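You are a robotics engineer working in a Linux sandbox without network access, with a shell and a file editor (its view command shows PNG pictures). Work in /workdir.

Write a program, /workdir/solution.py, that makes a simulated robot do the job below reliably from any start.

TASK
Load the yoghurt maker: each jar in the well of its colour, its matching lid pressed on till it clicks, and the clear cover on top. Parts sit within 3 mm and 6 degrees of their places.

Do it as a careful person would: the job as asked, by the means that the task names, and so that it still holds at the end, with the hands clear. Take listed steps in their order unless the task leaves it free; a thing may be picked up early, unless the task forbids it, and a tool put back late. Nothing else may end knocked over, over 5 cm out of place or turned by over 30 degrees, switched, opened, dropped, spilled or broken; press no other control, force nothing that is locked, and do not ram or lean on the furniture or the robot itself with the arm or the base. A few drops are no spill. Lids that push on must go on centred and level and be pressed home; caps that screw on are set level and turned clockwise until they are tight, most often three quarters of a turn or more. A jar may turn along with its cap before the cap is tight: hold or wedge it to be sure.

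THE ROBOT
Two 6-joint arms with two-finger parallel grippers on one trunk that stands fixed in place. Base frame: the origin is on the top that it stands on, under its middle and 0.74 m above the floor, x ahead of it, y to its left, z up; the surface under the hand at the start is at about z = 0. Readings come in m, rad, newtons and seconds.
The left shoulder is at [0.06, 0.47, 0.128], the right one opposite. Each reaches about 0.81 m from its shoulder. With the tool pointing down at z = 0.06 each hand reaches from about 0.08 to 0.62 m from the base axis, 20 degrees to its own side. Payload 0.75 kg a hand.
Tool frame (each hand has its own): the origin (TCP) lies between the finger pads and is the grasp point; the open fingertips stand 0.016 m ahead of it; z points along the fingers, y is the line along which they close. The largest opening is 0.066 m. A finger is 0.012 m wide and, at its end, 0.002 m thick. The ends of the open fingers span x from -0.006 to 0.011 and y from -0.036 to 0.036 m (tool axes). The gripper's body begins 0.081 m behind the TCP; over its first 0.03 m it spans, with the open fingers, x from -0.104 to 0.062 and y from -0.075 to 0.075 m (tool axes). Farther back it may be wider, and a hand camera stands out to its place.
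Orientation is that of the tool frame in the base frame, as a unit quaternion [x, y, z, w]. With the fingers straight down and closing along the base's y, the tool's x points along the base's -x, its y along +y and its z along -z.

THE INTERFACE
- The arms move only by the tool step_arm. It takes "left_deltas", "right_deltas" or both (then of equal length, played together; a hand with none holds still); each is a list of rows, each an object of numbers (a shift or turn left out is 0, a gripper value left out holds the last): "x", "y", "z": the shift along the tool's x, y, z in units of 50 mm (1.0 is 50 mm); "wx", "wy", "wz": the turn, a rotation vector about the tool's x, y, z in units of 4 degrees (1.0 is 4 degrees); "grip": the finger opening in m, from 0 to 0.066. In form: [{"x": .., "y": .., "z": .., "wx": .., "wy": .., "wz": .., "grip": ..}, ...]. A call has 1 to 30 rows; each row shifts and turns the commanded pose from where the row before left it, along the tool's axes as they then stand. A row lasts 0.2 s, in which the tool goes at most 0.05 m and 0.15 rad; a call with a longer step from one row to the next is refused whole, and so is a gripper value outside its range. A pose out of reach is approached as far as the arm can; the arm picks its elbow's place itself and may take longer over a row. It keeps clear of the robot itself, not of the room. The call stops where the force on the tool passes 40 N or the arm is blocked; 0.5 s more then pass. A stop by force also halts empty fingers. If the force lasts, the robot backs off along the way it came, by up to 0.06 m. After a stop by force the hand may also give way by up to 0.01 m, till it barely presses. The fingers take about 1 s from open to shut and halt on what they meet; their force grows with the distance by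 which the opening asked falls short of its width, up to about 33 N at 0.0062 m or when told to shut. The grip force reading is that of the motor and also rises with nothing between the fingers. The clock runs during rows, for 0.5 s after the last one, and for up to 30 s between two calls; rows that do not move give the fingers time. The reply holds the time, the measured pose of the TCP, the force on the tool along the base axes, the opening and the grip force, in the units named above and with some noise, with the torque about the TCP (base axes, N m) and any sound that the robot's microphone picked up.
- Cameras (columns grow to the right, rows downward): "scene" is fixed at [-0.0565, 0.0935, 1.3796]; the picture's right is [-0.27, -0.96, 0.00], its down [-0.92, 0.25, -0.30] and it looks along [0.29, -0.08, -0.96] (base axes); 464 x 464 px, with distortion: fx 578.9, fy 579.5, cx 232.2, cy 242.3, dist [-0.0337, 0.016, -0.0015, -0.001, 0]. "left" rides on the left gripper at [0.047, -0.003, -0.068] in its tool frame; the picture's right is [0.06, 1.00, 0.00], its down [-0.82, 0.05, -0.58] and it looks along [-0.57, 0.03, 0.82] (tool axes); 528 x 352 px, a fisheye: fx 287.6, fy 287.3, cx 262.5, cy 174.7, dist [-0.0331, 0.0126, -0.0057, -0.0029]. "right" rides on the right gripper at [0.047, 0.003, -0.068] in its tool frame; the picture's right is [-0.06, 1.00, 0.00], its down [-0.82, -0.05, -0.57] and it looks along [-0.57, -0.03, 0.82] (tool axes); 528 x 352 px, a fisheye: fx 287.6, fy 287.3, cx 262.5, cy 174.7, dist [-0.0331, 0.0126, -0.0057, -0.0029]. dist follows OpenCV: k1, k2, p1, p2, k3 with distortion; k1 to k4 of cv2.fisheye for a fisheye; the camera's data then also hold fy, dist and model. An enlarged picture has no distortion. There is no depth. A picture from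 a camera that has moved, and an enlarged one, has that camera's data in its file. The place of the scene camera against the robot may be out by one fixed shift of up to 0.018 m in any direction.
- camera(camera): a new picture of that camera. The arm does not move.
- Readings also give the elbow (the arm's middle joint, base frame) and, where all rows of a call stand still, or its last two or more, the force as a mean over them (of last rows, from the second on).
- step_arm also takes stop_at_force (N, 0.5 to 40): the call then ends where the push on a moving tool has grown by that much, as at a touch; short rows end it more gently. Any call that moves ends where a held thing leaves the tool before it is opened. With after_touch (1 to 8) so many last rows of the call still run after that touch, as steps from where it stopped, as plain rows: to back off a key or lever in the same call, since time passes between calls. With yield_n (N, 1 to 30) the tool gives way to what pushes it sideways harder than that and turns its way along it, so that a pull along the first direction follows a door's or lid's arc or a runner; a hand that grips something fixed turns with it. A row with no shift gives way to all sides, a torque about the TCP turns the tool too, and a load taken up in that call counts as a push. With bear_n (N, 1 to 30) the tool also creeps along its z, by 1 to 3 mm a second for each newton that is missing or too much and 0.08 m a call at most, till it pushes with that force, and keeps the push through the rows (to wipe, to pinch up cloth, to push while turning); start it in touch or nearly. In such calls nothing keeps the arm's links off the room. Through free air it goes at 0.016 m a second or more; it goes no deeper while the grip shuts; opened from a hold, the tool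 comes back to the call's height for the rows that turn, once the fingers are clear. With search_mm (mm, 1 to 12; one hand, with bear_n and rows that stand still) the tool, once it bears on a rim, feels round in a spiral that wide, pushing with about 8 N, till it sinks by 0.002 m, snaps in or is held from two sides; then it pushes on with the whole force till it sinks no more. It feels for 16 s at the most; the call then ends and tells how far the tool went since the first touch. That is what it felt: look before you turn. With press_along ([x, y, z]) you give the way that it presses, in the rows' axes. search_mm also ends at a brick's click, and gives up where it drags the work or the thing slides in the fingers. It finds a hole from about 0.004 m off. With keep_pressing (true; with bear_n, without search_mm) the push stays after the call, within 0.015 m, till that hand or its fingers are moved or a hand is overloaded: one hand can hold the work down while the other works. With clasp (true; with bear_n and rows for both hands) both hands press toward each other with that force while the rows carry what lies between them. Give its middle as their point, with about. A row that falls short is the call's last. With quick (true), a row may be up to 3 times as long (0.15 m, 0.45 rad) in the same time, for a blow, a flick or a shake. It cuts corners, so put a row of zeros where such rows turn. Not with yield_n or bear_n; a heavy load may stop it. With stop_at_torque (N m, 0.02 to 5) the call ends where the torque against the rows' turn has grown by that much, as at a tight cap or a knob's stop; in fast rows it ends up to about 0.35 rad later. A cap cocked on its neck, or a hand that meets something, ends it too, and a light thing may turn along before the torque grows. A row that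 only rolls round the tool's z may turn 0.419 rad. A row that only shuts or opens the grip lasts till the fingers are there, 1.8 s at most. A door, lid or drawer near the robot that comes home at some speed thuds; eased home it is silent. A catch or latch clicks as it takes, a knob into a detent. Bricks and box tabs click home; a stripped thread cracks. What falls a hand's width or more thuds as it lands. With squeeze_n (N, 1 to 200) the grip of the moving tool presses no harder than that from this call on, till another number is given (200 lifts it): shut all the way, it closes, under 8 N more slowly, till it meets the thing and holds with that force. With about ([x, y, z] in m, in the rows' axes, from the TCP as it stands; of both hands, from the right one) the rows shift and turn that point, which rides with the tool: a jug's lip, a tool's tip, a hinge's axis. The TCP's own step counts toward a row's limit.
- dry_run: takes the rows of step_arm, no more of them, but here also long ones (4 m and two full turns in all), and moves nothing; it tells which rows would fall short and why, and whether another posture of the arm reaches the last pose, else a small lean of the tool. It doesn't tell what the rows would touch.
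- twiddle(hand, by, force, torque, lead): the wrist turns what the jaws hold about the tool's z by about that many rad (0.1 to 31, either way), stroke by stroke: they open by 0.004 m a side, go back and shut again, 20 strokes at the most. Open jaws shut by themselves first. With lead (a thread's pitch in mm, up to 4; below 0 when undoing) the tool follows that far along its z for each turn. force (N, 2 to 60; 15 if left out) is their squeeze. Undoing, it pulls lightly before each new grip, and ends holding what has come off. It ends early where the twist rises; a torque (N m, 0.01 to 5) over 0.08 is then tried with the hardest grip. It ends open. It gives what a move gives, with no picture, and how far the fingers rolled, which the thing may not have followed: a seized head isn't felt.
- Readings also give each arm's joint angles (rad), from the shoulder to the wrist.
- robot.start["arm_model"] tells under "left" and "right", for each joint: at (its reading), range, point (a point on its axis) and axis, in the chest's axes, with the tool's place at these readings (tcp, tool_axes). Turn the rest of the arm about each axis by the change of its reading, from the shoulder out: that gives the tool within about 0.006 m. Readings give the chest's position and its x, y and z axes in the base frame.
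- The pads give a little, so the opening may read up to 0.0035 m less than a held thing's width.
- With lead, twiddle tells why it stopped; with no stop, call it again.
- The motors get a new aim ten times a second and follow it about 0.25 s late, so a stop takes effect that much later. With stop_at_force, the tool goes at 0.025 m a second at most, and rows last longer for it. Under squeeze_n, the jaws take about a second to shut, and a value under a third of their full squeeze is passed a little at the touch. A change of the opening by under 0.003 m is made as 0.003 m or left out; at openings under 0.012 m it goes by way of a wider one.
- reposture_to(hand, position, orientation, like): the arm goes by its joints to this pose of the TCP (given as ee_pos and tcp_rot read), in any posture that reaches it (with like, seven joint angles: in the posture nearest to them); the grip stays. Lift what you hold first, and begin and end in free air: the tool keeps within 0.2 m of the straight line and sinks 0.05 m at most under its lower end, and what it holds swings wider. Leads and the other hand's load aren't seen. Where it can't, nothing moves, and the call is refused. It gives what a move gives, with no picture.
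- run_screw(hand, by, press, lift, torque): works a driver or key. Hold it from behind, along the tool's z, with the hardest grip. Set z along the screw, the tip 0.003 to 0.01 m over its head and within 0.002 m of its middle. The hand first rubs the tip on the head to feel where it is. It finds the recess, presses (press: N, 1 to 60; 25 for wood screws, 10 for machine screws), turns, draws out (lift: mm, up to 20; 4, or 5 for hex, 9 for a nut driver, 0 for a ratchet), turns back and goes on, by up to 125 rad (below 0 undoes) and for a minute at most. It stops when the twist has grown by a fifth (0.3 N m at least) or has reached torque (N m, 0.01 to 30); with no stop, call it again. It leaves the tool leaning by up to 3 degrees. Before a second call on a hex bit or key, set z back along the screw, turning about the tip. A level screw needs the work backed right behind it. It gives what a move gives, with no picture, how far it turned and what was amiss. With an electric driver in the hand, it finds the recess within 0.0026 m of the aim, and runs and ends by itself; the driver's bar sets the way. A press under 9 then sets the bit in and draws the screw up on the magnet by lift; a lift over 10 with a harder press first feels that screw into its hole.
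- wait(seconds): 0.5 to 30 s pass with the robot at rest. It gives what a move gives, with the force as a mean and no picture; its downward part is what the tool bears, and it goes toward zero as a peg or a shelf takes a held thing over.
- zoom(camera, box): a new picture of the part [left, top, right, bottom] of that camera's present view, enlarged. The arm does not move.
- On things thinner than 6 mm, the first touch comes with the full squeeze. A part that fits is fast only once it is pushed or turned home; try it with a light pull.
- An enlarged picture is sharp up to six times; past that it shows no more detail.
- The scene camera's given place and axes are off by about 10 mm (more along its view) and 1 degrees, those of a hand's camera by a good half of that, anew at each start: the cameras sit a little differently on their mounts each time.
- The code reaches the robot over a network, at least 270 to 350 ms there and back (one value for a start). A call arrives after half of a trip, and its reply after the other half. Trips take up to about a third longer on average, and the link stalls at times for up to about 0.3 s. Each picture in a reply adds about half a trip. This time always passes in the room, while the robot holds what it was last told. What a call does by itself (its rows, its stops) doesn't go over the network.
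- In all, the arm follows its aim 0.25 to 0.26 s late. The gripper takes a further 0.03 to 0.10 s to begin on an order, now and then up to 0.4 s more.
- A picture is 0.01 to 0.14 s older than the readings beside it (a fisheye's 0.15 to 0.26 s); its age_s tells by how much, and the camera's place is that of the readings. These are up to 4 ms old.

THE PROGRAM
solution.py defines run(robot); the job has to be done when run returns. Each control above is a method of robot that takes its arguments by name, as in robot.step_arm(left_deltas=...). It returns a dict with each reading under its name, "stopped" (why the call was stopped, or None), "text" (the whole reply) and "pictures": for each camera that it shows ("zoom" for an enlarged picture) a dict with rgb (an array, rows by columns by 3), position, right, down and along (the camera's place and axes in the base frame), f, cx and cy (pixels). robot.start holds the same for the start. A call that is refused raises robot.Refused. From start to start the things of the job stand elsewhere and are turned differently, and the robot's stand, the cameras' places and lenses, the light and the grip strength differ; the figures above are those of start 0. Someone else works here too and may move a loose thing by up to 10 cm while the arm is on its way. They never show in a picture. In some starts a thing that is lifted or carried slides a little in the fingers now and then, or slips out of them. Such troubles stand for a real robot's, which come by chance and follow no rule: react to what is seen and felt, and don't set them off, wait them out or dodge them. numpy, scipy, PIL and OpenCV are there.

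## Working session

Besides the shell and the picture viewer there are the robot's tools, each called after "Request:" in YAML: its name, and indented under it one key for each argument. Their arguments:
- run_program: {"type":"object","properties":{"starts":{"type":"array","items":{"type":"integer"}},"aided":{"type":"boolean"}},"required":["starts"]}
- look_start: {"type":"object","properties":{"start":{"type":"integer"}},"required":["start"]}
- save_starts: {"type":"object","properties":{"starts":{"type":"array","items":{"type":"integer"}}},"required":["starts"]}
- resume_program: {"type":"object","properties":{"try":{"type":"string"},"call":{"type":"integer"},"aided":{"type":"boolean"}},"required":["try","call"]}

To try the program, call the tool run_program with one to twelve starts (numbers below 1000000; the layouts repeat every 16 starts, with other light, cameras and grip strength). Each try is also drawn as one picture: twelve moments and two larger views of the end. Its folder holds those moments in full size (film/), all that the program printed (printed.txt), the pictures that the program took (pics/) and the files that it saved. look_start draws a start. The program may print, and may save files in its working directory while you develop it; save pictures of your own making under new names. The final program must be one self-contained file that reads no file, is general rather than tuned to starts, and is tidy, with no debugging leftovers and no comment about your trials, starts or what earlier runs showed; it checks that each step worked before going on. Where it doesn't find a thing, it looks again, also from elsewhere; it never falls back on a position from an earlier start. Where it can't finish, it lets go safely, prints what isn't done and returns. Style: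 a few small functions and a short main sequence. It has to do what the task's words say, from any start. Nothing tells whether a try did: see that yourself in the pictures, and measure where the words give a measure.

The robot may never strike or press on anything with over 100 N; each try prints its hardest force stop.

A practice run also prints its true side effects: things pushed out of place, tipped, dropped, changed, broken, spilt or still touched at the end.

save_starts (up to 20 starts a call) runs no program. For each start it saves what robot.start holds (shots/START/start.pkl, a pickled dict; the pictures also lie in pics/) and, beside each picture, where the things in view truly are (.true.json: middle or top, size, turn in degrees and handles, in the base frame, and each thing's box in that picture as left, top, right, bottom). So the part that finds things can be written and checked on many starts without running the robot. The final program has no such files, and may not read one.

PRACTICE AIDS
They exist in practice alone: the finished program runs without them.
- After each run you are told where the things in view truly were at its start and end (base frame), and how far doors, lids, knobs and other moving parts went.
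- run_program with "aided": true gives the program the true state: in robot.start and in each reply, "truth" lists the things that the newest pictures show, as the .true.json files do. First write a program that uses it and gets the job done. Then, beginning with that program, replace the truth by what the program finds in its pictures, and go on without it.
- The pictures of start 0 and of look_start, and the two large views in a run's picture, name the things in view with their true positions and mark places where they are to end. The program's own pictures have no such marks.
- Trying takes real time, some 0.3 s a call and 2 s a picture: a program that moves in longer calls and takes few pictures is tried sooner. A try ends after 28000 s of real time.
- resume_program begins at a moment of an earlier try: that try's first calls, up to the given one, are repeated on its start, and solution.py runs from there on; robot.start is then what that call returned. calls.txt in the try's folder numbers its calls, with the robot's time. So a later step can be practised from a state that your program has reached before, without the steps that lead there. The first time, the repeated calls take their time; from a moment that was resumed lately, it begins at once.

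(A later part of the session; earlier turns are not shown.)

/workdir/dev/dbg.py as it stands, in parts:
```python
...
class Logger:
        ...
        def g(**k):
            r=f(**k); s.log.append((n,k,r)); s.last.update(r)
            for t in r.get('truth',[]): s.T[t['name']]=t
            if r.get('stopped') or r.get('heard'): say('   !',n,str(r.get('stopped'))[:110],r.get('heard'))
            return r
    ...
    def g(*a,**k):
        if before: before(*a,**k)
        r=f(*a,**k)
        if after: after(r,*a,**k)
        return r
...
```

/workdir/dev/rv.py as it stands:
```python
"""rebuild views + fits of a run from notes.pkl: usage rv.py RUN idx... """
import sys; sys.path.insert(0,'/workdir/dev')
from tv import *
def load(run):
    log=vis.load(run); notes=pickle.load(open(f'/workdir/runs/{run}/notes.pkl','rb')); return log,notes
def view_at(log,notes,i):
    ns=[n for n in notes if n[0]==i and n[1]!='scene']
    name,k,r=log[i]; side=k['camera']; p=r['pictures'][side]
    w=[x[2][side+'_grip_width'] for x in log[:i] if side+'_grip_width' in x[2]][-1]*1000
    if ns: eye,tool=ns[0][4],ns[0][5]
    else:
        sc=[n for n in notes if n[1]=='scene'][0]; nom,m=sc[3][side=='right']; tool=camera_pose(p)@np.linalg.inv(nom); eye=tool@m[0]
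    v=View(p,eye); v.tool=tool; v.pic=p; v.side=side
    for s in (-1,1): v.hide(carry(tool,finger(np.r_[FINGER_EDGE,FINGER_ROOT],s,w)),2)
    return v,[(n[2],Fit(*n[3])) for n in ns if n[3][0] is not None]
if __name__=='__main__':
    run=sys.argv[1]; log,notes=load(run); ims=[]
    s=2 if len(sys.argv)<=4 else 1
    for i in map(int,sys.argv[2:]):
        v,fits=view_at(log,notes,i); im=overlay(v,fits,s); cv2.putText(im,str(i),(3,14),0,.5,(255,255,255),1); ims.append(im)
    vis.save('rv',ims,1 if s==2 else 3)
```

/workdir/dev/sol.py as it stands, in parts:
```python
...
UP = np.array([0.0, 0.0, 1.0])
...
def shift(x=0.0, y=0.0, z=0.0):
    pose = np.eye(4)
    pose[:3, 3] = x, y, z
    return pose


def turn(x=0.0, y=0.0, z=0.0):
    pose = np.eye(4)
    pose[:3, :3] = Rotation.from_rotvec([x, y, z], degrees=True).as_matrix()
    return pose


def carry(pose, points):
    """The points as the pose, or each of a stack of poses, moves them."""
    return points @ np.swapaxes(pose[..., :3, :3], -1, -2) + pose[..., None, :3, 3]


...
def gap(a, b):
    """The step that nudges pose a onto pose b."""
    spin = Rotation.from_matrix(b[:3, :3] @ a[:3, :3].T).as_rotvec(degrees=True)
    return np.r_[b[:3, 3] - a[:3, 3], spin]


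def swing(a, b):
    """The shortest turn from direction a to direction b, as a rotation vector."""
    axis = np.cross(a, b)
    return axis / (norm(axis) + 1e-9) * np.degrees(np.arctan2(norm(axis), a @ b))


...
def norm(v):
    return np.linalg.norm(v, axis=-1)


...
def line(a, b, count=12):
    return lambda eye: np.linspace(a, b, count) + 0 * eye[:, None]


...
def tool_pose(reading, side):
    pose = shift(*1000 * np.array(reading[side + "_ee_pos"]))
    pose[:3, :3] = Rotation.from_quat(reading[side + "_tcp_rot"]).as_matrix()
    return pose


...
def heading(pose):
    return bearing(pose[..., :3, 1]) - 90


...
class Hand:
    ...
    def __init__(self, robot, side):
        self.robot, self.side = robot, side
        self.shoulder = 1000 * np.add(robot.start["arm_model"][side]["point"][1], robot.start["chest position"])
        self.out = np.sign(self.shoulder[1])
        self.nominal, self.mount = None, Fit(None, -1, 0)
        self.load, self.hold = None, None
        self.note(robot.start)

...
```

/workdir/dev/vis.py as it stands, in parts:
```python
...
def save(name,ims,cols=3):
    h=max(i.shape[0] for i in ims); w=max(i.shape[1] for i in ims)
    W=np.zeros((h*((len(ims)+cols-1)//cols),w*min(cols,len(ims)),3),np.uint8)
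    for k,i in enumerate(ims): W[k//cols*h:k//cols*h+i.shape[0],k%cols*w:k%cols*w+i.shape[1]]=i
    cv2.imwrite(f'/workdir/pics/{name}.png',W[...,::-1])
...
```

```bash
cd /workdir; grep -v "track" runs/011_start6/trace.txt | cut -c1-190 | head -75
```

```text
[32] SURVEY missing [] [(array([ 0.4, -3.1, -2.2]), np.float64(0.97)), (array([-4.6,  6.9, -3.4]), np.float64(0.97))]
[32] PLAN blue jar left tilt 0 roll 30 to [325.5  63.2  17.3] final cost [0.9 0.9]
[43]  took True w 48.6 [-0.2  0.4 -0.1  0.1 -0.2 -0.3]
[48]    off est [ 2.9 10.3 92.   3.2 -0.6  0. ] true [ 2.4  6.4 93. ] t2
[52]    off est [-1.7  2.7 48.2 -0.4  0.8 -0. ] true [-0.6  1.4 50. ] t3
[56]    off est [ 3.1  5.3 36.7  2.2 -3.2  0.1] true [-0.6  0.4 35. ] t2
[60]    off est [-2.1  1.6 26.8 -0.5  1.2 -0. ] true [-2.6 -1.6 27. ] t6
[64]    off est [ 2.   1.8 27.6 -0.1 -2.   0. ] true [-1.6 -1.6 27. ] t4
[68]    off est [-1.6 -0.  31.5 -0.5  0.8 -0. ] true [-3.6 -2.6 32. ] t6
[68]  lined up [-3.6 -2.6 32. ] t6 hold [ 8.  -0.1 62.7]
[69]    ! step_arm stopped in row 20 (left hand): it sank and bears again, or is held from two sides; the commanded pose is now t None
[69]  bear (10, 4) {'search_mm': 5} moved [  4.5   3.4 -30.1] F [5.0, -7.9, 5.2] ['the left tool went since the first touch: [0.0023, 0.0061, -0.0259]']
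[74]  let go blue jar (array([325.,  59.,  50.]), 0) [-0.6 -1.6  0. ] t0
[74] PLAN red jar left tilt 10 roll 345 to [324.3 -24.9  18.3] final cost [57.3  1.6]
[96]  took True w 48.6 [ 0.   0.7  0.3  0.1  0.2 -0.3]
[100]    off est [ 4.1  1.8 93.3 -0.2 -0.8  0. ] true [ 2.4 -2.4 94. ] t1
[104]    off est [-1.8 -1.  43.2  0.6  0.   0. ] true [-2.6 -3.4 44. ] t0
[107]    off est [-0.9  0.4 30.3 -1.  -1.1  0. ] true [-2.6 -0.4 31. ] t1
[107]  lined up [-2.6 -0.4 31. ] t1 hold [12.3  0.2 61.9]
[108]  bear (10, 4) {'search_mm': 5} moved [  0.3   3.1 -30.2] F [-1.0, -4.7, 6.4] ['the left tool went since the first touch: [-0.0017, 0.0026, -0.0001]']
[113]  let go red jar (array([324., -17.,  50.]), 0) [-1.6  0.6  0. ] t0
[113] PLAN green jar left tilt 5 roll 300 to [242.2 -26.4  17.1] final cost [13.4  0.4]
[125]  took True w 49.3 [-0.   0.2 -0.8  0.3 -0.5 -0.1]
[130]    off est [ 2.8 -1.4 95.7  0.6  0.1 -0. ] true [ 1.6 -4.4 97. ] t1
[133]    off est [-0.   1.  48.5  0.6 -1.3  0. ] true [-1.4 -0.4 51. ] t1
[137]    off est [ 0.6  1.3 33.3 -0.2 -0.2  0. ] true [-0.4  0.6 35. ] t1
[137]  lined up [-0.4  0.6 35. ] t1 hold [ 8.5 -0.5 60.9]
[138]    ! step_arm stopped in row 20 (left hand): it sank and bears again, or is held from two sides; the commanded pose is now t None
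[138]  bear (10, 4) {'search_mm': 5} moved [ -0.2  -1.9 -35.4] F [2.9, -9.7, 7.6] ['the left tool went since the first touch: [-0.0001, -0.0004, -0.0248]']
[143]  let go green jar (array([246., -19.,  50.]), 0) [-0.4 -1.4  0. ] t0
[143] PLAN yellow jar left tilt 5 roll 0 to [239.8  53.8  14.3] final cost [20.5  0.4]
[155]  took True w 49.3 [ 0.4  0.8 -0.2  0.8 -0.1 -0.2]
[160]    off est [-3.5  0.8 99.5  0.2  0.5 -0. ] true [ -3.4  -3.6 100. ] t0
[164]    off est [ 0.4  0.3 46.9  0.5 -1.4  0. ] true [-0.4 -1.6 48. ] t1
[167]    off est [ 0.2 -0.6 31.2 -0.3 -0.3  0. ] true [-0.4 -1.6 32. ] t1
[167]  lined up [-0.4 -1.6 32. ] t1 hold [ 7.7  0.4 57.7]
[168]  bear (10, 4) {'search_mm': 5} moved [  2.7   2.2 -31.5] F [-12.1, 5.5, 9.4] ['the left tool went since the first touch: [0.002, 0.0016, 0.0006]']
[174]  let go yellow jar (array([248.,  64.,  50.]), 0) [-0.8 -1.   0. ] t0
[174] PLAN blue lid left tilt 5 roll 255 to [321.1  57.4  76.8] final cost [11.5  2.9]
[189]  took True w 51.1 [-0.7 -0.   0.1 -0.4 -0.5  0.7]
[195]    off est [-4.9 -1.3 31.8  0.2  0.9 -0. ] true [-4.  -1.2 36. ] t1
[196]    off est [-5.1 -1.3 31.6  0.2  1.1 -0. ] true [-4.  -1.2 35. ] t1
[200]    off est [-0.6 -0.2 11.2 -0.2  0.3 -0. ] true [ 0.   0.8 15. ] t0
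[204]    off est [-0.6  0.8 13.7 -0.3 -0.4  0. ] true [ 0.   1.8 18. ] t0
[204]  lined up [ 0.   1.8 18. ] t0 hold [ 3.   0.4 21.6]
[205]    ! step_arm None snap
[205]  bear (28, 3) {} moved [ -0.5  -2.6 -18.3] F [-3.9, 6.8, 32.4] []
[210]  let go blue lid (array([328.,  61.,  84.]), 0) [ 0.  -1.2  0. ] t0
[210] PLAN red lid left tilt 10 roll 315 to [324.1 -21.6  80.1] final cost [64.2  1.6]
[223]  took True w 51.4 [-0.3  0.6  0.3  0.1 -0.4 -0.9]
[228]    off est [ 0.9  0.5 37.6 -0.2 -1.   0. ] true [ 0.8  1.  40. ] t1
[232]    off est [ 0.3  3.  27.3 -3.2  0.1  0. ] true [-0.2  2.  29. ] t0
[235]    off est [ 0.4 -0.6 14.3 -0.7 -0.2  0. ] true [-0.2 -2.  16. ] t3
[235]  lined up [-0.2 -2.  16. ] t3 hold [ 7.1  0.1 18.6]
[236]  bear (28, 3) {} moved [  0.5  -7.4 -18.9] F [0.0, 0.6, 30.7] []
[241]  let go red lid (array([326., -24.,  89.]), 18) [ 0.8 -7.   5. ] t18
[241] PLAN green lid left tilt -5 roll 225 to [242.7 -20.5  77.4] final cost [19.3  0.4]
[252]    ! step_arm stopped in row 1 (left hand): the force on the tool passed its limit at 41 N (the readings are from after the  None
[252] Traceback (most recent call last):
  File "solution.py", line 955, in run
    try: (globals().get('experiment') or _run)(LG)
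         ~~~~~~~~~~~~~~~~~~~~~~~~~~~~~~~~~~~~~^^^^
  File "solution.py", line 897, in run
    install(hands, scene, key)
    ~~~~~~~^^^^^^^^^^^^^^^^^^^
  File "solution.py", line 886, in install
    if take(move, scene, key):
       ~~~~^^^^^^^^^^^^^^^^^^
  File "solution.py", line 929, in g
    r=f(*a,**k)
  File "solution.py", line 769, in take
    hand.move(pose @ grip @ shift(z=-back), 12, 2)
    ~~~~~~~~~^^^^^^^^^^^^^^^^^^^^^^^^^^^^^^^^^^^^^
  File "solution.py", line 553, in move
    raise Trouble(f"the {self.side} arm met something")
```

```bash
cd /workdir && cat > dev/calls.py <<'E'
import sys; sys.path.insert(0,'/workdir/dev')
from tv import *
log=vis.load(sys.argv[1]); side=sys.argv[2]
for i in range(int(sys.argv[3]),min(len(log),int(sys.argv[4])+1)):
    n,k,r=log[i]
    if side+'_ee_pos' not in r: print(i,n); continue
    rows=k.get(side+'_deltas',[]); P=tool_pose(r,side)
    s=np.sum([[x.get(a,0) for a in ('x','y','z')] for x in rows],0)*50 if rows else ''
    print(i,n[:4],len(rows),s,{a:b for a,b in k.items() if 'deltas' not in a and a!='press_along'} or '','at',P[:3,3],'z',swing(-UP,P[:3,2])[:2],'h%.0f'%heading(P),'F',r[side+'_force'],'w%.1f'%(1000*r[side+'_grip_width']),(r['stopped'] or '')[:60],r.get('heard') or '')
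E
grep track runs/011_start6/trace.txt | tail -4;  python dev/calls.py 011_start6 left 233 252; python dev/rv.py 011_start6 235 241 247 249 251 56
```

```text
[235]   track maker s84 q29 [-0.1  0.4  0.2 -0.1 -0.6  0. ]
[244]   track green lid s82 q59 [ 1.4 -7.9  1.3 -7.4 -8.1  0. ]
[247]   track green lid s71 q60 [-1.8  0.2 -2.3  0.8  0.8  0. ]
[250]   track green lid s66 q53 [-0.4  0.9  0.8  0.9  1.4 -0. ]
233 step 2 [-1.5 -0.2 13.3]  at [320.6 -25.3 115.3] z [-8.3  1.6] h-101 F [-8.2, 14.3, -3.2] w51.4  
234 step 1 [-0.9  0.8  3.8]  at [321.4 -27.3 111.4] z [-7.5  1.3] h-101 F [-8.8, 15.7, -4.2] w51.4  
235 camera
236 step 15 [0 0 0] {'bear_n': 28} at [321.9 -34.7  92.5] z [-10.5   0.3] h-101 F [0.0, 0.6, 30.7] w50.0  
237 step 1 [0 0 0]  at [322.2 -34.5  92.9] z [-10.5   0.3] h-101 F [0.8, -0.8, 1.4] w61.9  
238 step 4 [  0.   0. -45.]  at [319.2 -18.5  82.8] z [-9.3  1. ] h-101 F [-0.1, -1.3, -5.3] w61.9  
239 step 5 [-16.2   5.6 -52.3]  at [324.3 -25.3 141.7] z [-10.5   0.1] h-101 F [2.6, -3.8, -2.0] w61.9  
240 step 1 [0 0 0]  at [324.4 -26.1 142.2] z [-10.8  -0. ] h-101 F [7.9, -14.4, 2.2] w66.1  
241 camera
242 step 10 [ 239.2 -210.8   -7.5]  at [239.6 283.8 132.5] z [ 2.3 -3.6] h-135 F [4.8, -5.4, 1.8] w66.1  
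243 step 1 [ 1.  -2.2 15.6]  at [239.1 287.8 121. ] z [ 2.5 -4.3] h-135 F [0.1, -1.0, 3.1] w66.1  
244 camera
245 step 5 [-20.9  -8.8  47.9]  at [224.8 281.2  67.6] z [ -2.7 -11.3] h-135 F [4.1, -5.8, -0.4] w66.1  
246 step 1 [-1.4  1.6 -3.2]  at [224.6 278.8  70.6] z [ -3.8 -11.7] h-135 F [3.9, -6.3, 0.0] w66.1  
247 camera
248 step 3 [-1.3 -1.3 24.5]  at [227.7 275.7  49.3] z [ -3.9 -11.2] h-135 F [-0.3, 0.2, 4.1] w66.1  
249 step 1 [ 0.8 -1.7  2.9]  at [227.3 277.   46.2] z [ -3.3 -10.9] h-135 F [0.0, -0.5, 3.9] w66.1  
250 camera
251 step 2 [ 1.  -0.1 21. ]  at [231.1 277.5  29.6] z [-1.9 -9.9] h-135 F [-8.8, 8.6, 21.5] w66.1  
252 step 1 [-0.4  0.5  4.1]  at [231.3 277.4  29.8] z [-1.9 -9.6] h-135 F [-2.5, 1.7, 5.2] w66.1 stopped in row 1 (left hand): the force on the tool passed i Traceback (most recent call last):
  File "/workdir/dev/rv.py", line 20, in <module>
    v,fits=view_at(log,notes,i); im=overlay(v,fits,s); cv2.putText(im,str(i),(3,14),0,.5,(255,255,255),1); ims.append(im)
           ~~~~~~~^^^^^^^^^^^^^
  File "/workdir/dev/rv.py", line 8, in view_at
    name,k,r=log[i]; side=k['camera']; p=r['pictures'][side]
                          ~^^^^^^^^^^
KeyError: 'camera'
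```

View /workdir/pics/rv.png

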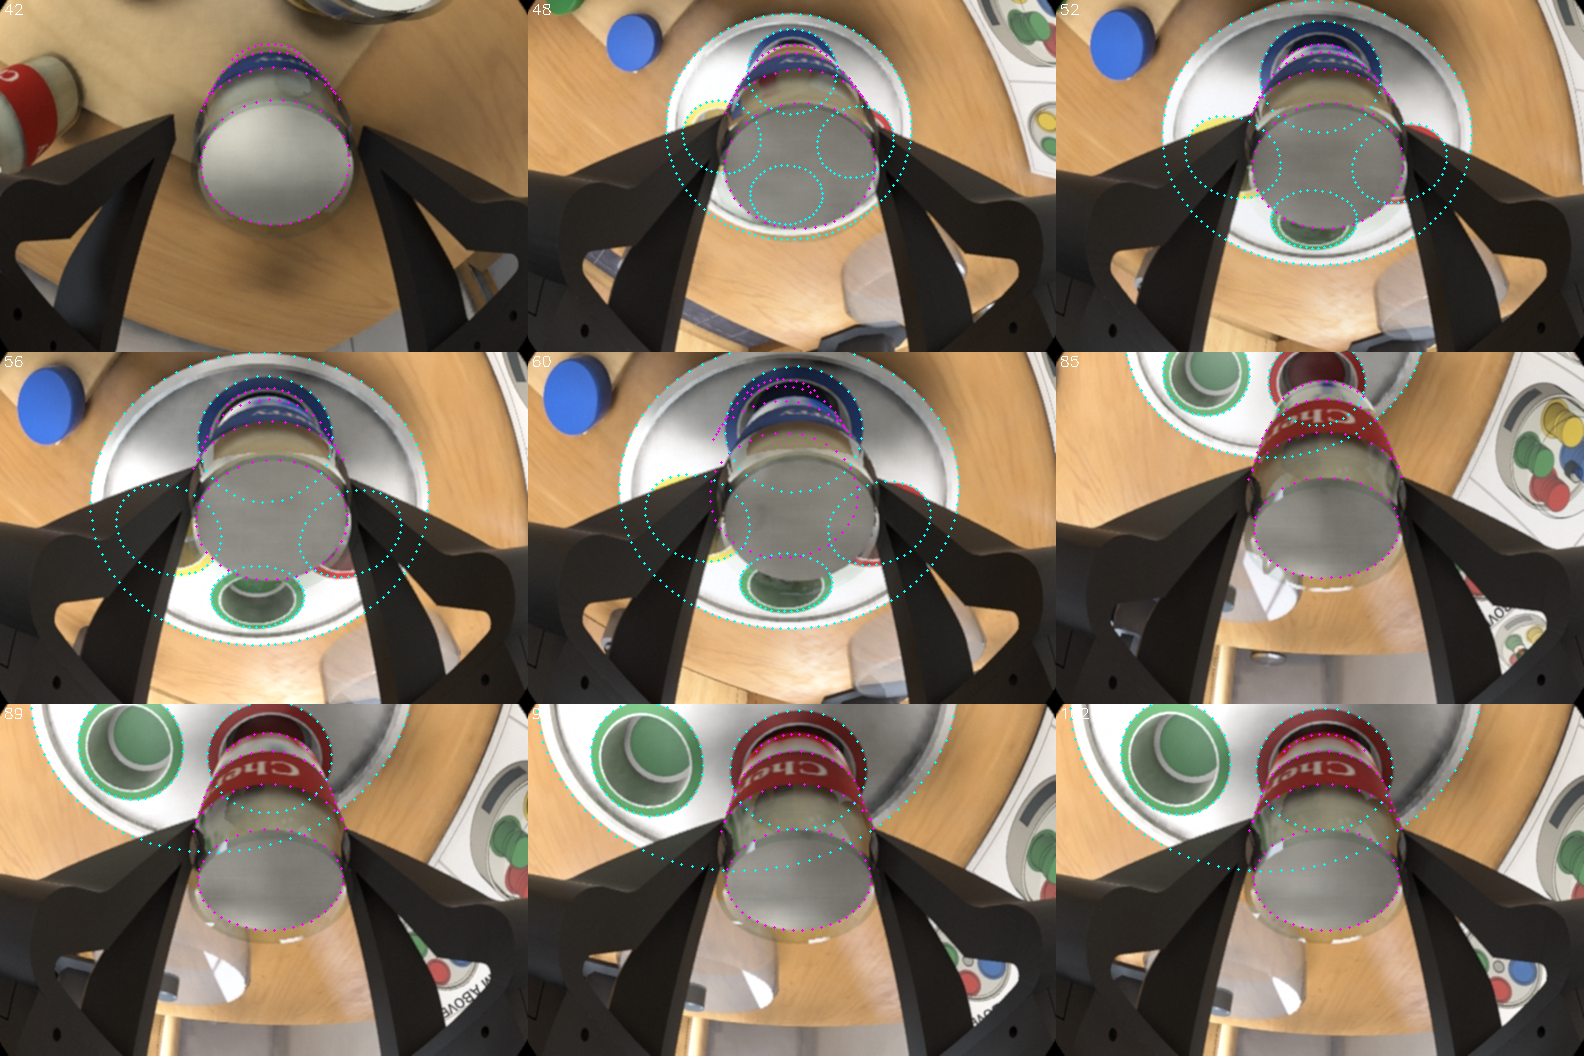

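```bash
cd /workdir && python dev/calls.py 011_start6 left 203 209;  python dev/calls.py 011_start6 left 168 173; python - <<'E'
import pickle
log=pickle.load(open('/workdir/runs/011_start6/log.pkl','rb'))
for i in (236,238): print(log[i][2]['text'][:1500]); print(log[i][1] if i==238 else log[i][1]['press_along']); print()
E
python dev/rv.py 011_start6 235 241 244 247 250 56
```

```text
203 step 1 [-1.1  0.1 -3.7]  at [323.7  58.3 113.7] z [-4.6  2.9] h-139 F [8.2, -11.9, 0.6] w50.8  
204 camera
205 step 15 [0 0 0] {'bear_n': 28} at [323.2  55.7  95.4] z [-7.2  1.6] h-139 F [-3.9, 6.8, 32.4] w51.1  snap
206 step 1 [0 0 0]  at [322.8  56.5  96.1] z [-7.   1.7] h-139 F [-2.6, 4.3, -0.5] w63.0  
207 step 4 [  0.  -0. -45.]  at [323.3  62.4 102.1] z [-4.4  3.2] h-139 F [0.6, -0.9, -5.4] w63.0  
208 step 4 [ -3.4   2.4 -38.4]  at [323.   63.2 140.2] z [-7.   1.9] h-139 F [1.3, -3.3, -3.0] w63.0  
209 step 1 [0 0 0]  at [323.6  63.2 141.4] z [-6.9  1.7] h-139 F [2.8, -3.3, -2.8] w66.1  
168 step 20 [0 0 0] {'bear_n': 10, 'search_mm': 5} at [247.8  56.5  74.7] z [-6.3 -1.2] h-44 F [-12.1, 5.5, 9.4] w49.3  
169 step 1 [0 0 0]  at [254.2  58.1  72.5] z [-6.2 -1.7] h-43 F [-6.3, -3.3, 6.3] w62.3  
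170 step 4 [  0.   0. -45.]  at [258.5  69.4  99.1] z [-4.1 -1.3] h-42 F [-3.3, -4.2, -8.3] w61.9  
171 step 2 [ -1.5  -9.3 -17.7]  at [266.1  69.5 118.3] z [-6.  -2.1] h-42 F [-0.3, -0.3, -6.0] w61.2  
172 step 2 [  5.6 -13.6   1.3]  at [254.2  62.4 120. ] z [-6.4 -1.8] h-43 F [4.3, -7.1, -0.7] w61.2  
173 step 1 [0 0 0]  at [254.2  62.1 120.5] z [-6.4 -2.2] h-43 F [3.5, -5.7, -2.2] w66.1  
clock: 354.7
left_ee_pos: [0.3219, -0.0347, 0.0925]
left_tcp_rot: [0.768, 0.634, -0.06, 0.069]
left_force: [0.0, 0.6, 30.7]
left_mean force: [1.32, -2.15, 21.02]
left_torque: [0.77, 0.74, -0.09]
left_grip_width: 0.05
left_finger_force: 26.0
left_joint angles: [1.059, 0.7, 0.0, 0.97, 0.094, 1.316, -0.719]
left_elbow: [0.1772, 0.262, 0.319]
right_ee_pos: [0.293, -0.4094, 0.2397]
right_tcp_rot: [-0.002, 1.0, -0.002, 0.003]
right_force: [0.2, 0.0, 1.0]
right_mean force: [-0.03, -0.02, 0.04]
right_torque: [0.03, -0.04, -0.02]
right_grip_width: 0.0661
right_finger_force: 0.1
right_joint angles: [0.258, -0.393, 0.0, 1.925, -0.005, 1.606, 0.253]
right_elbow: [0.002, -0.485, 0.428]
left joints allow a turn about the tool's z of: [2.269, -3.665]
chest position: [0.0, -0.0, 0.1282]
chest axes: [[1.0, 0.0, 0.0003], [0.0, 1.0, 0.0], [-0.0003, 0.0, 1.0]]
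[0.13154764641559902, -0.002718711330829182, 0.9913061208986944]

clock: 358.5
left_ee_pos: [0.3192, -0.0185, 0.0828]
left_tcp_rot: [0.768, 0.636, -0.059, 0.057]
left_force: [-0.1, -1.3, -5.3]
left_torque: [-0.2, -0.14, 0.04]
left_grip_width: 0.0619
left_finger_force: 0.0
left_joint angles: [1.049, 0.658, 0.0, 1.079, 0.101, 1.274, -0.735]
left_elbow: [0.175, 0.2703, 0.329]
right_ee_pos: [0.293, -0.4094, 0.2397]
right_tcp_rot: [-0.002, 1.0, -0.002, 0.003]
right_force: [-0.4, -0.7, 0.1]
right_torque: [-0.02, 0.0, 0.0]
right_grip_width: 0.0661
right_finger_force: 0.1
right_joint angles: [0.258, -0.393, 0.0, 1.925, -0.005, 1.606, 0.253]
right_elbow: [0.002, -0.485, 0.428]
left joints allow a turn about the tool's z of: [2.269, -3.665]
chest position: [0.0, -0.0, 0.1282]
chest axes: [[1.0, 0.0, 0.0], [0.0, 1.0, 0.0], [0.0, 0.0, 1.0]]
{'left_deltas': [{'x': 7.105427357601002e-17, 'y': 1.1368683772161603e-15, 'z': -0.225, 'wx': 5.0553060775004755e-17, 'wy': 5.590424263371256e-17, 'wz': -1.9703766000916626e-16}, {'x': 1.7763568394002506e-16, 'y': 0.0, 'z': -0.22499999999999973, 'wx': 5.0553060775004755e-17, 'wy': 5.590424263371256e-17, 'wz': -1.9703766000916626e-16}, {'x': -7.105427357601002e-17, 'y': 0.0, 'z': -0.22499999999999973, 'wx': 5.0553060775004755e-17, 'wy': 5.590424263371256e-17, 'wz': -1.9703766000916626e-16}, {'x': 0.0, 'y': 1.1368683772161603e-15, 'z': -0.225, 'wx': 5.0553060775004755e-17, 'wy': 5.590424263371256e-17, 'wz': -1.9703766000916626e-16}]}
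```

View /workdir/pics/rv.png

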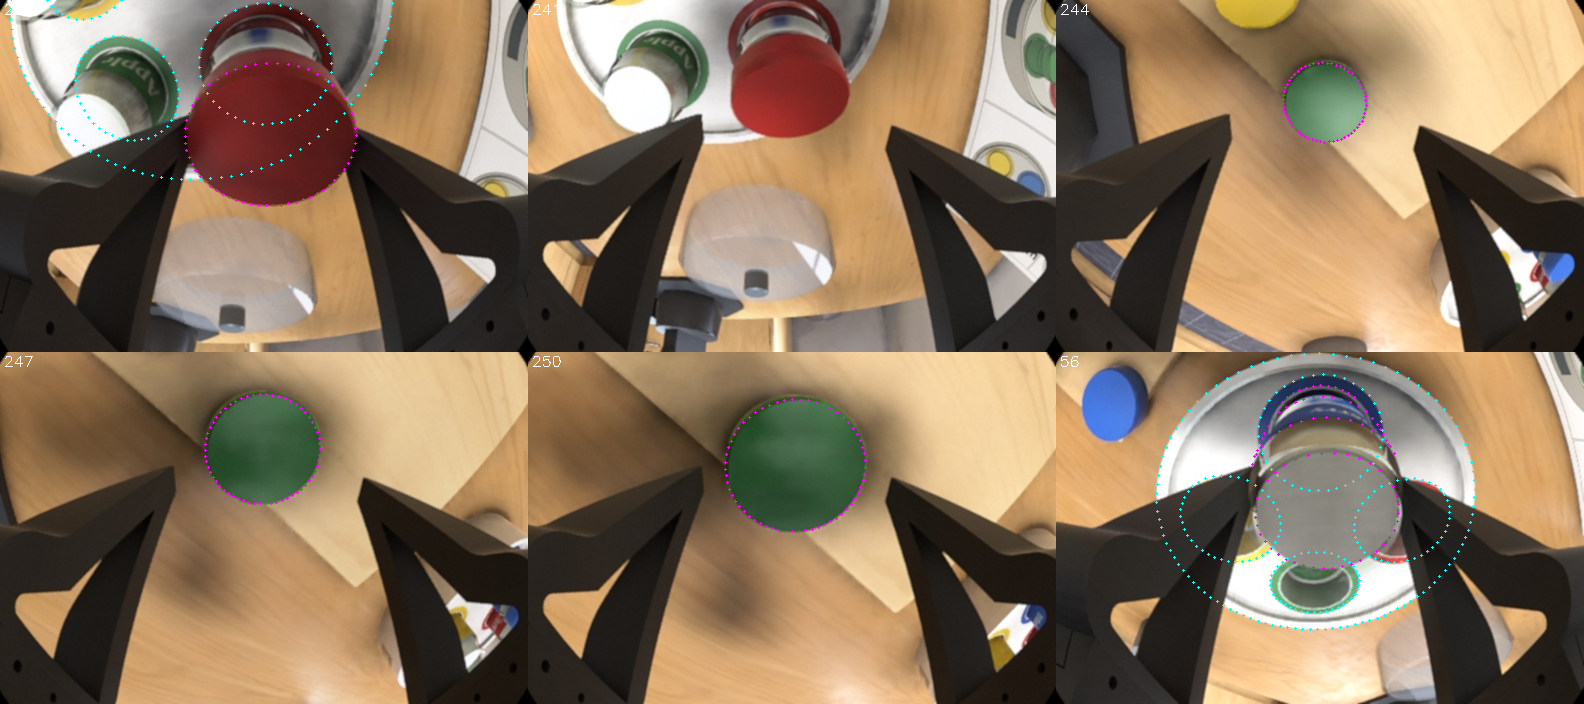

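```bash
cd /workdir && cat > dev/t11.py <<'E'
import sys; sys.path.insert(0,'/workdir/dev')
from tv import *
def jac(start,side,q,tcp):
    m=start['arm_model'][side]; T=shift(*1000*np.array(start['chest position'])); cols=[]
    for at,p,ax,a in zip(m['at'],m['point'],m['axis'],q):
        p=1000*np.array(p); w=T[:3,:3]@ax; c=carry(T,p[None])[0]
        cols.append(np.r_[np.cross(w,tcp-c),w]); T=T@shift(*p)@turn(*np.degrees(a-at)*np.array(ax))@shift(*-p)
    return np.delete(np.array(cols).T,2,1)
def data(run,side):
    log=vis.load(run); st=log[0][2]; cmd=tool_pose(st,side); q0=np.delete(st[side+'_joint angles'],2); ok=True; out=[]
    for i,(n,k,r) in enumerate(log[1:],1):
        rows=k.get(side+'_deltas')
        if not rows: continue
        prev=cmd
        for x in rows:
            prev=cmd; cmd=cmd@shift(*[50*x.get(a,0) for a in 'xyz'])@turn(*[4*x.get('w'+a,0) for a in 'xyz'])
        P=tool_pose(r,side)
        if 'bear_n' in k: ok=False
        if r['stopped']: cmd=P; ok='now the measured' in r['stopped']; 
        J=jac(st,side,r[side+'_joint angles'],P[:3,3]); q=np.delete(r[side+'_joint angles'],2)
        rad=lambda g:np.r_[g[:3],np.radians(g[3:])]
        e=np.linalg.solve(J,rad(gap(P,cmd))); last=np.linalg.solve(J,rad(gap(prev,cmd)))
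        tau=-J.T@np.r_[np.array(r[side+'_force'])/1000,r[side+'_torque']]
        if ok and not r['stopped']: out.append((i,1000*e,1000*(q-q0),1000*last,tau,r[side+'_grip_width']))
        q0=q
    return out
if __name__=='__main__':
    log=vis.load('011_start6'); print(log[0][2]['arm_model']['left'])
    import matplotlib; matplotlib.use('Agg'); import matplotlib.pyplot as plt
    fig,ax=plt.subplots(3,6,figsize=(18,8))
    for run in ['011_start6','011_start2','011_start21']:
      for side in ('left','right'):
        D=data(run,side); E,DQ,L,T=[np.array([d[k] for d in D]) for k in (1,2,3,4)]
        for j in range(6):
            ax[0,j].plot(np.arcsinh(DQ[:,j]/3),E[:,j],'.',ms=3); ax[1,j].plot(np.arcsinh(L[:,j]/1),E[:,j],'.',ms=3); ax[2,j].plot(T[:,j],E[:,j],'.',ms=3)
            for a in ax[:,j]: a.set_ylim(-30,30); a.grid(True)
    plt.tight_layout(); plt.savefig('pics/x.png',dpi=80)
E
python dev/t11.py
```

```text
{'at': [0.08866, -0.35727, 0.0, 1.59733, 0.00087, 1.91288, 0.08988], 'range': [[-3.05433, 3.05433], [-1.81514, 1.22173], [0.0, 0.0], [0.03491, 3.10669], [-3.05433, 3.05433], [-1.8326, 2.19911], [-3.05433, 3.05433]], 'point': [[0.06, 0.47, -0.048], [0.06, 0.47, 0.0], [0.06, 0.47, 0.0], [0.0111, 0.4744, 0.3019], [0.1995, 0.4576, 0.3669], [0.2937, 0.4492, 0.3994], [0.2925, 0.4492, 0.2946]], 'axis': [[0.0, 0.0, -1.0], [0.0886, 0.9961, 0.0], [0.0, 0.0, 0.0], [0.0886, 0.9961, 0.0], [-0.942, 0.0838, -0.3248], [0.0889, 0.996, -0.0009], [0.0113, -0.0002, 0.9999]], 'slides': [False, False, False, False, False, False, False], 'tcp': [0.2915, 0.4492, 0.1996], 'tool_axes': [[-0.9999, -0.0016, 0.0105], [-0.0016, 1.0, 0.0002], [-0.0105, 0.0002, -0.9999]]}Traceback (most recent call last):
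  File "/workdir/dev/t11.py", line 29, in <module>
    import matplotlib; matplotlib.use('Agg'); import matplotlib.pyplot as plt
    ^^^^^^^^^^^^^^^^^
ModuleNotFoundError: No module named 'matplotlib'
```

View /workdir/pics/x.png

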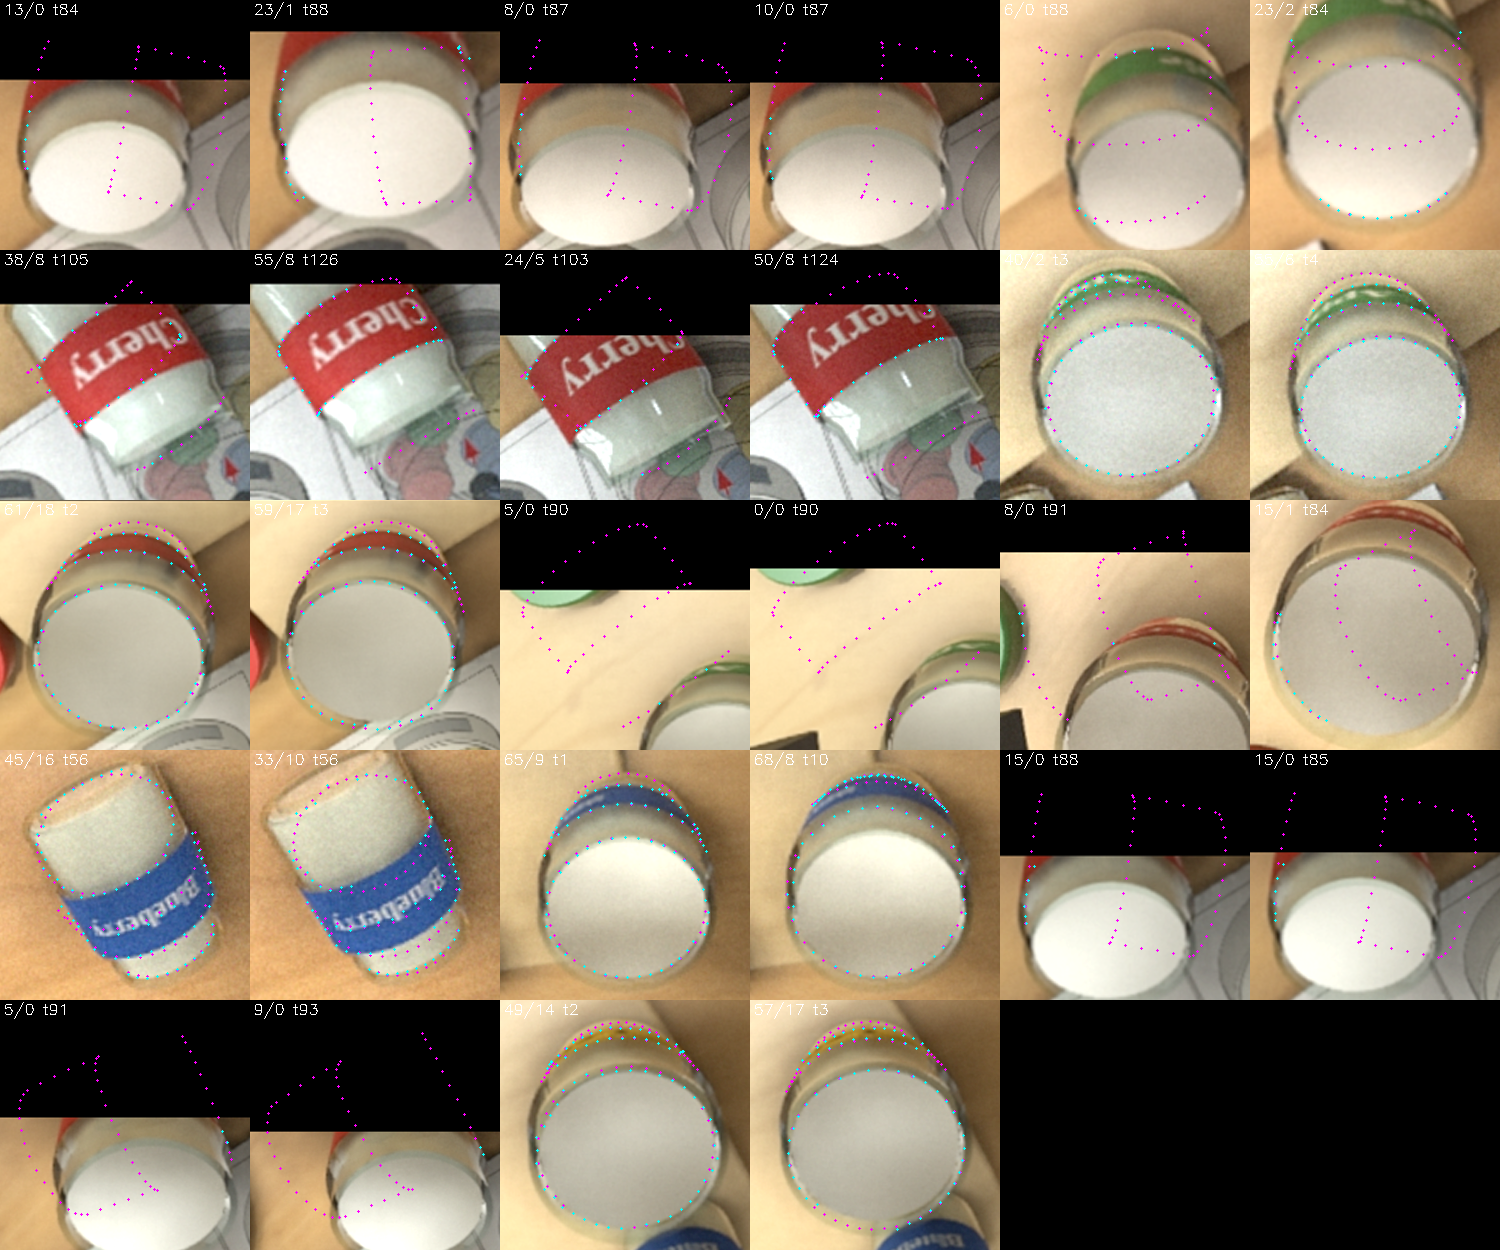

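```bash
cd /workdir && cat >> dev/vis.py <<'E'
def scatter(series,xl,yl,title='',size=230):
    im=np.full((size,size,3),255,np.uint8); P=lambda x,y:(int((x/xl+1)*size/2),int((1-y/yl)*size/2))
    for g in (-.5,0,.5):
        cv2.line(im,P(g*xl,-yl),P(g*xl,yl),(200,200,200)); cv2.line(im,P(-xl,g*yl),P(xl,g*yl),(200,200,200))
    for (X,Y),c in zip(series,[(200,0,0),(0,130,0),(0,0,220),(200,120,0),(0,160,160),(160,0,160)]*9):
        for x,y in zip(X,Y): cv2.circle(im,P(x,y),1,c,-1)
    cv2.rectangle(im,(0,0),(size-1,size-1),(0,0,0)); cv2.putText(im,'%s x%g y%g'%(title,xl,yl),(3,12),0,.4,(0,0,0),1); return im
E
python - <<'E'
s=open('/workdir/dev/t11.py').read()
s=s[:s.index("if __name__")]+'''if __name__=='__main__':
    A=[]
    for run in ['011_start6','011_start2','011_start21']:
      for side in ('left','right'):
        D=data(run,side); A.append([np.array([d[k] for d in D]) for k in (1,2,3,4)])
    vis.save('x',[vis.scatter([(np.arcsinh(DQ[:,j]/3),E[:,j]) for E,DQ,L,T in A],6,30,'dq') for j in range(6)]+[vis.scatter([(T[:,j],E[:,j]) for E,DQ,L,T in A],[2,2,2,.4,.4,.4][j],30,'tau') for j in range(6)],6)
'''
open('/workdir/dev/t11.py','w').write(s)
E
rm pics/x.png; python dev/t11.py
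```

```text
(no output)
```

View /workdir/pics/x.png

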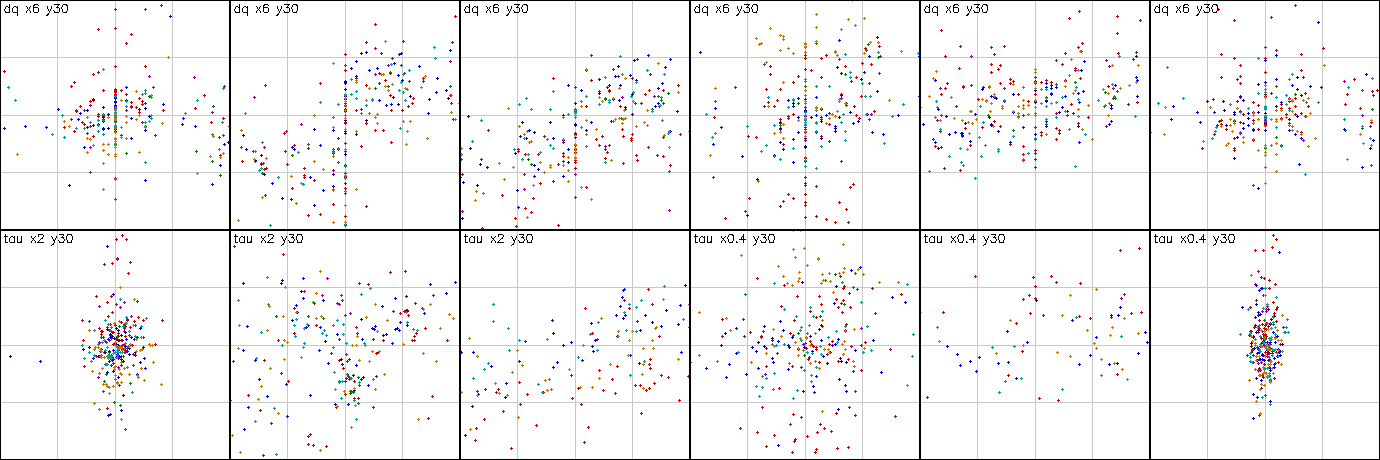

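```bash
cd /workdir && cat > dev/t12.py <<'E'
import sys; sys.path.insert(0,'/workdir/dev')
from t11 import *
rad=lambda g:np.r_[g[:3],np.radians(g[3:])]
def data(run,side):
    log=vis.load(run); st=log[0][2]; P0=tool_pose(st,side); out=[]; dirty=False
    for i,(n,k,r) in enumerate(log[1:],1):
        if side+'_ee_pos' not in r: continue
        rows=k.get(side+'_deltas'); P=tool_pose(r,side)
        if rows:
            J=jac(st,side,r[side+'_joint angles'],P[:3,3]); cmd=P0; prev=P0
            for x in rows: prev=cmd; cmd=cmd@shift(*[50*x.get(a,0) for a in 'xyz'])@turn(*[4*x.get('w'+a,0) for a in 'xyz'])
            S=lambda a,b:1000*np.linalg.solve(J,rad(gap(a,b)))
            grip='grip' in rows[0]; bad='bear_n' in k or bool(r['stopped']) or grip
            out.append(dict(i=i,J=J,c=S(P0,cmd),q=S(P0,P),last=S(prev,cmd),size=norm(gap(P0,cmd)[:3]),bad=bad or dirty,F=np.array(r[side+'_force']),T=np.array(r[side+'_torque']),n=len(rows),w=r[side+'_grip_width'],z=P[2,3]))
            dirty='bear_n' in k or (dirty and grip)
        P0=P
    return out
DS=[data(run,side) for run in sys.argv[1:] for side in ('left','right')]
def errors(b,lo=0,hi=60):
    out=[]
    for D in DS:
        lag=np.zeros(6); ok=False
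        for d in D:
            pred=d['c']+lag-np.clip(lag+d['c'],-b,b)
            if ok and not d['bad'] and lo<=d['size']<hi: out.append(np.r_[d['q']-pred,(d['J']@(d['q']-pred))[:3]/1000,d['c'],d['q'],lag])
            lag=np.where(abs(d['q'])>4,b*np.sign(d['last'] if d['size']>60 else d['q']),np.clip(lag+d['c']-d['q'],-b,b))
            ok=not d['bad']
    return np.array(out)
if __name__=='__main__':
    b=np.zeros(6)
    for j in range(6):
        g=np.arange(0,25,1.); sc=[np.mean(abs(errors(np.where(np.arange(6)==j,x,b))[:,j])) for x in g]; b[j]=g[np.argmin(sc)]
    print(b)
    for lo,hi in ((0,6),(6,20),(20,60)):
        for bb in (0*b,b):
            E=errors(bb,lo,hi); print(lo,hi,len(E),'joint',np.mean(abs(E[:,:6]),0),'xy',np.percentile(norm(E[:,6:8]),[50,90]),'z',np.percentile(abs(E[:,8]),[50,90]))
    E=errors(b)
    vis.save('x',[vis.scatter([(E[:,9+j]+E[:,21+j],E[:,15+j])],40,40,'q vs c+lag') for j in range(6)],6)
E
python dev/t12.py 011_start6 011_start2 011_start21 010_start6
```

```text
[ 2. 13.  8.  3.  3.  3.]
0 6 203 joint [2.2 4.9 4.3 3.1 3.4 3.3] xy [1.1 2.3] z [1.6 4. ]
0 6 203 joint [1.7 2.1 2.8 2.7 3.  2.9] xy [0.9 1.8] z [0.5 2. ]
6 20 114 joint [2.4 4.9 6.1 3.9 5.1 4.2] xy [1.2 2.6] z [0.9 5.6]
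6 20 114 joint [1.7 3.4 4.9 3.  4.8 3.4] xy [1.1 2. ] z [0.7 3.4]
20 60 84 joint [3.2 8.  8.7 4.1 6.4 5.6] xy [2.1 4.5] z [2.9 8.6]
20 60 84 joint [2.3 5.1 4.4 3.  5.1 4.6] xy [1.  1.9] z [1.1 5.4]
```

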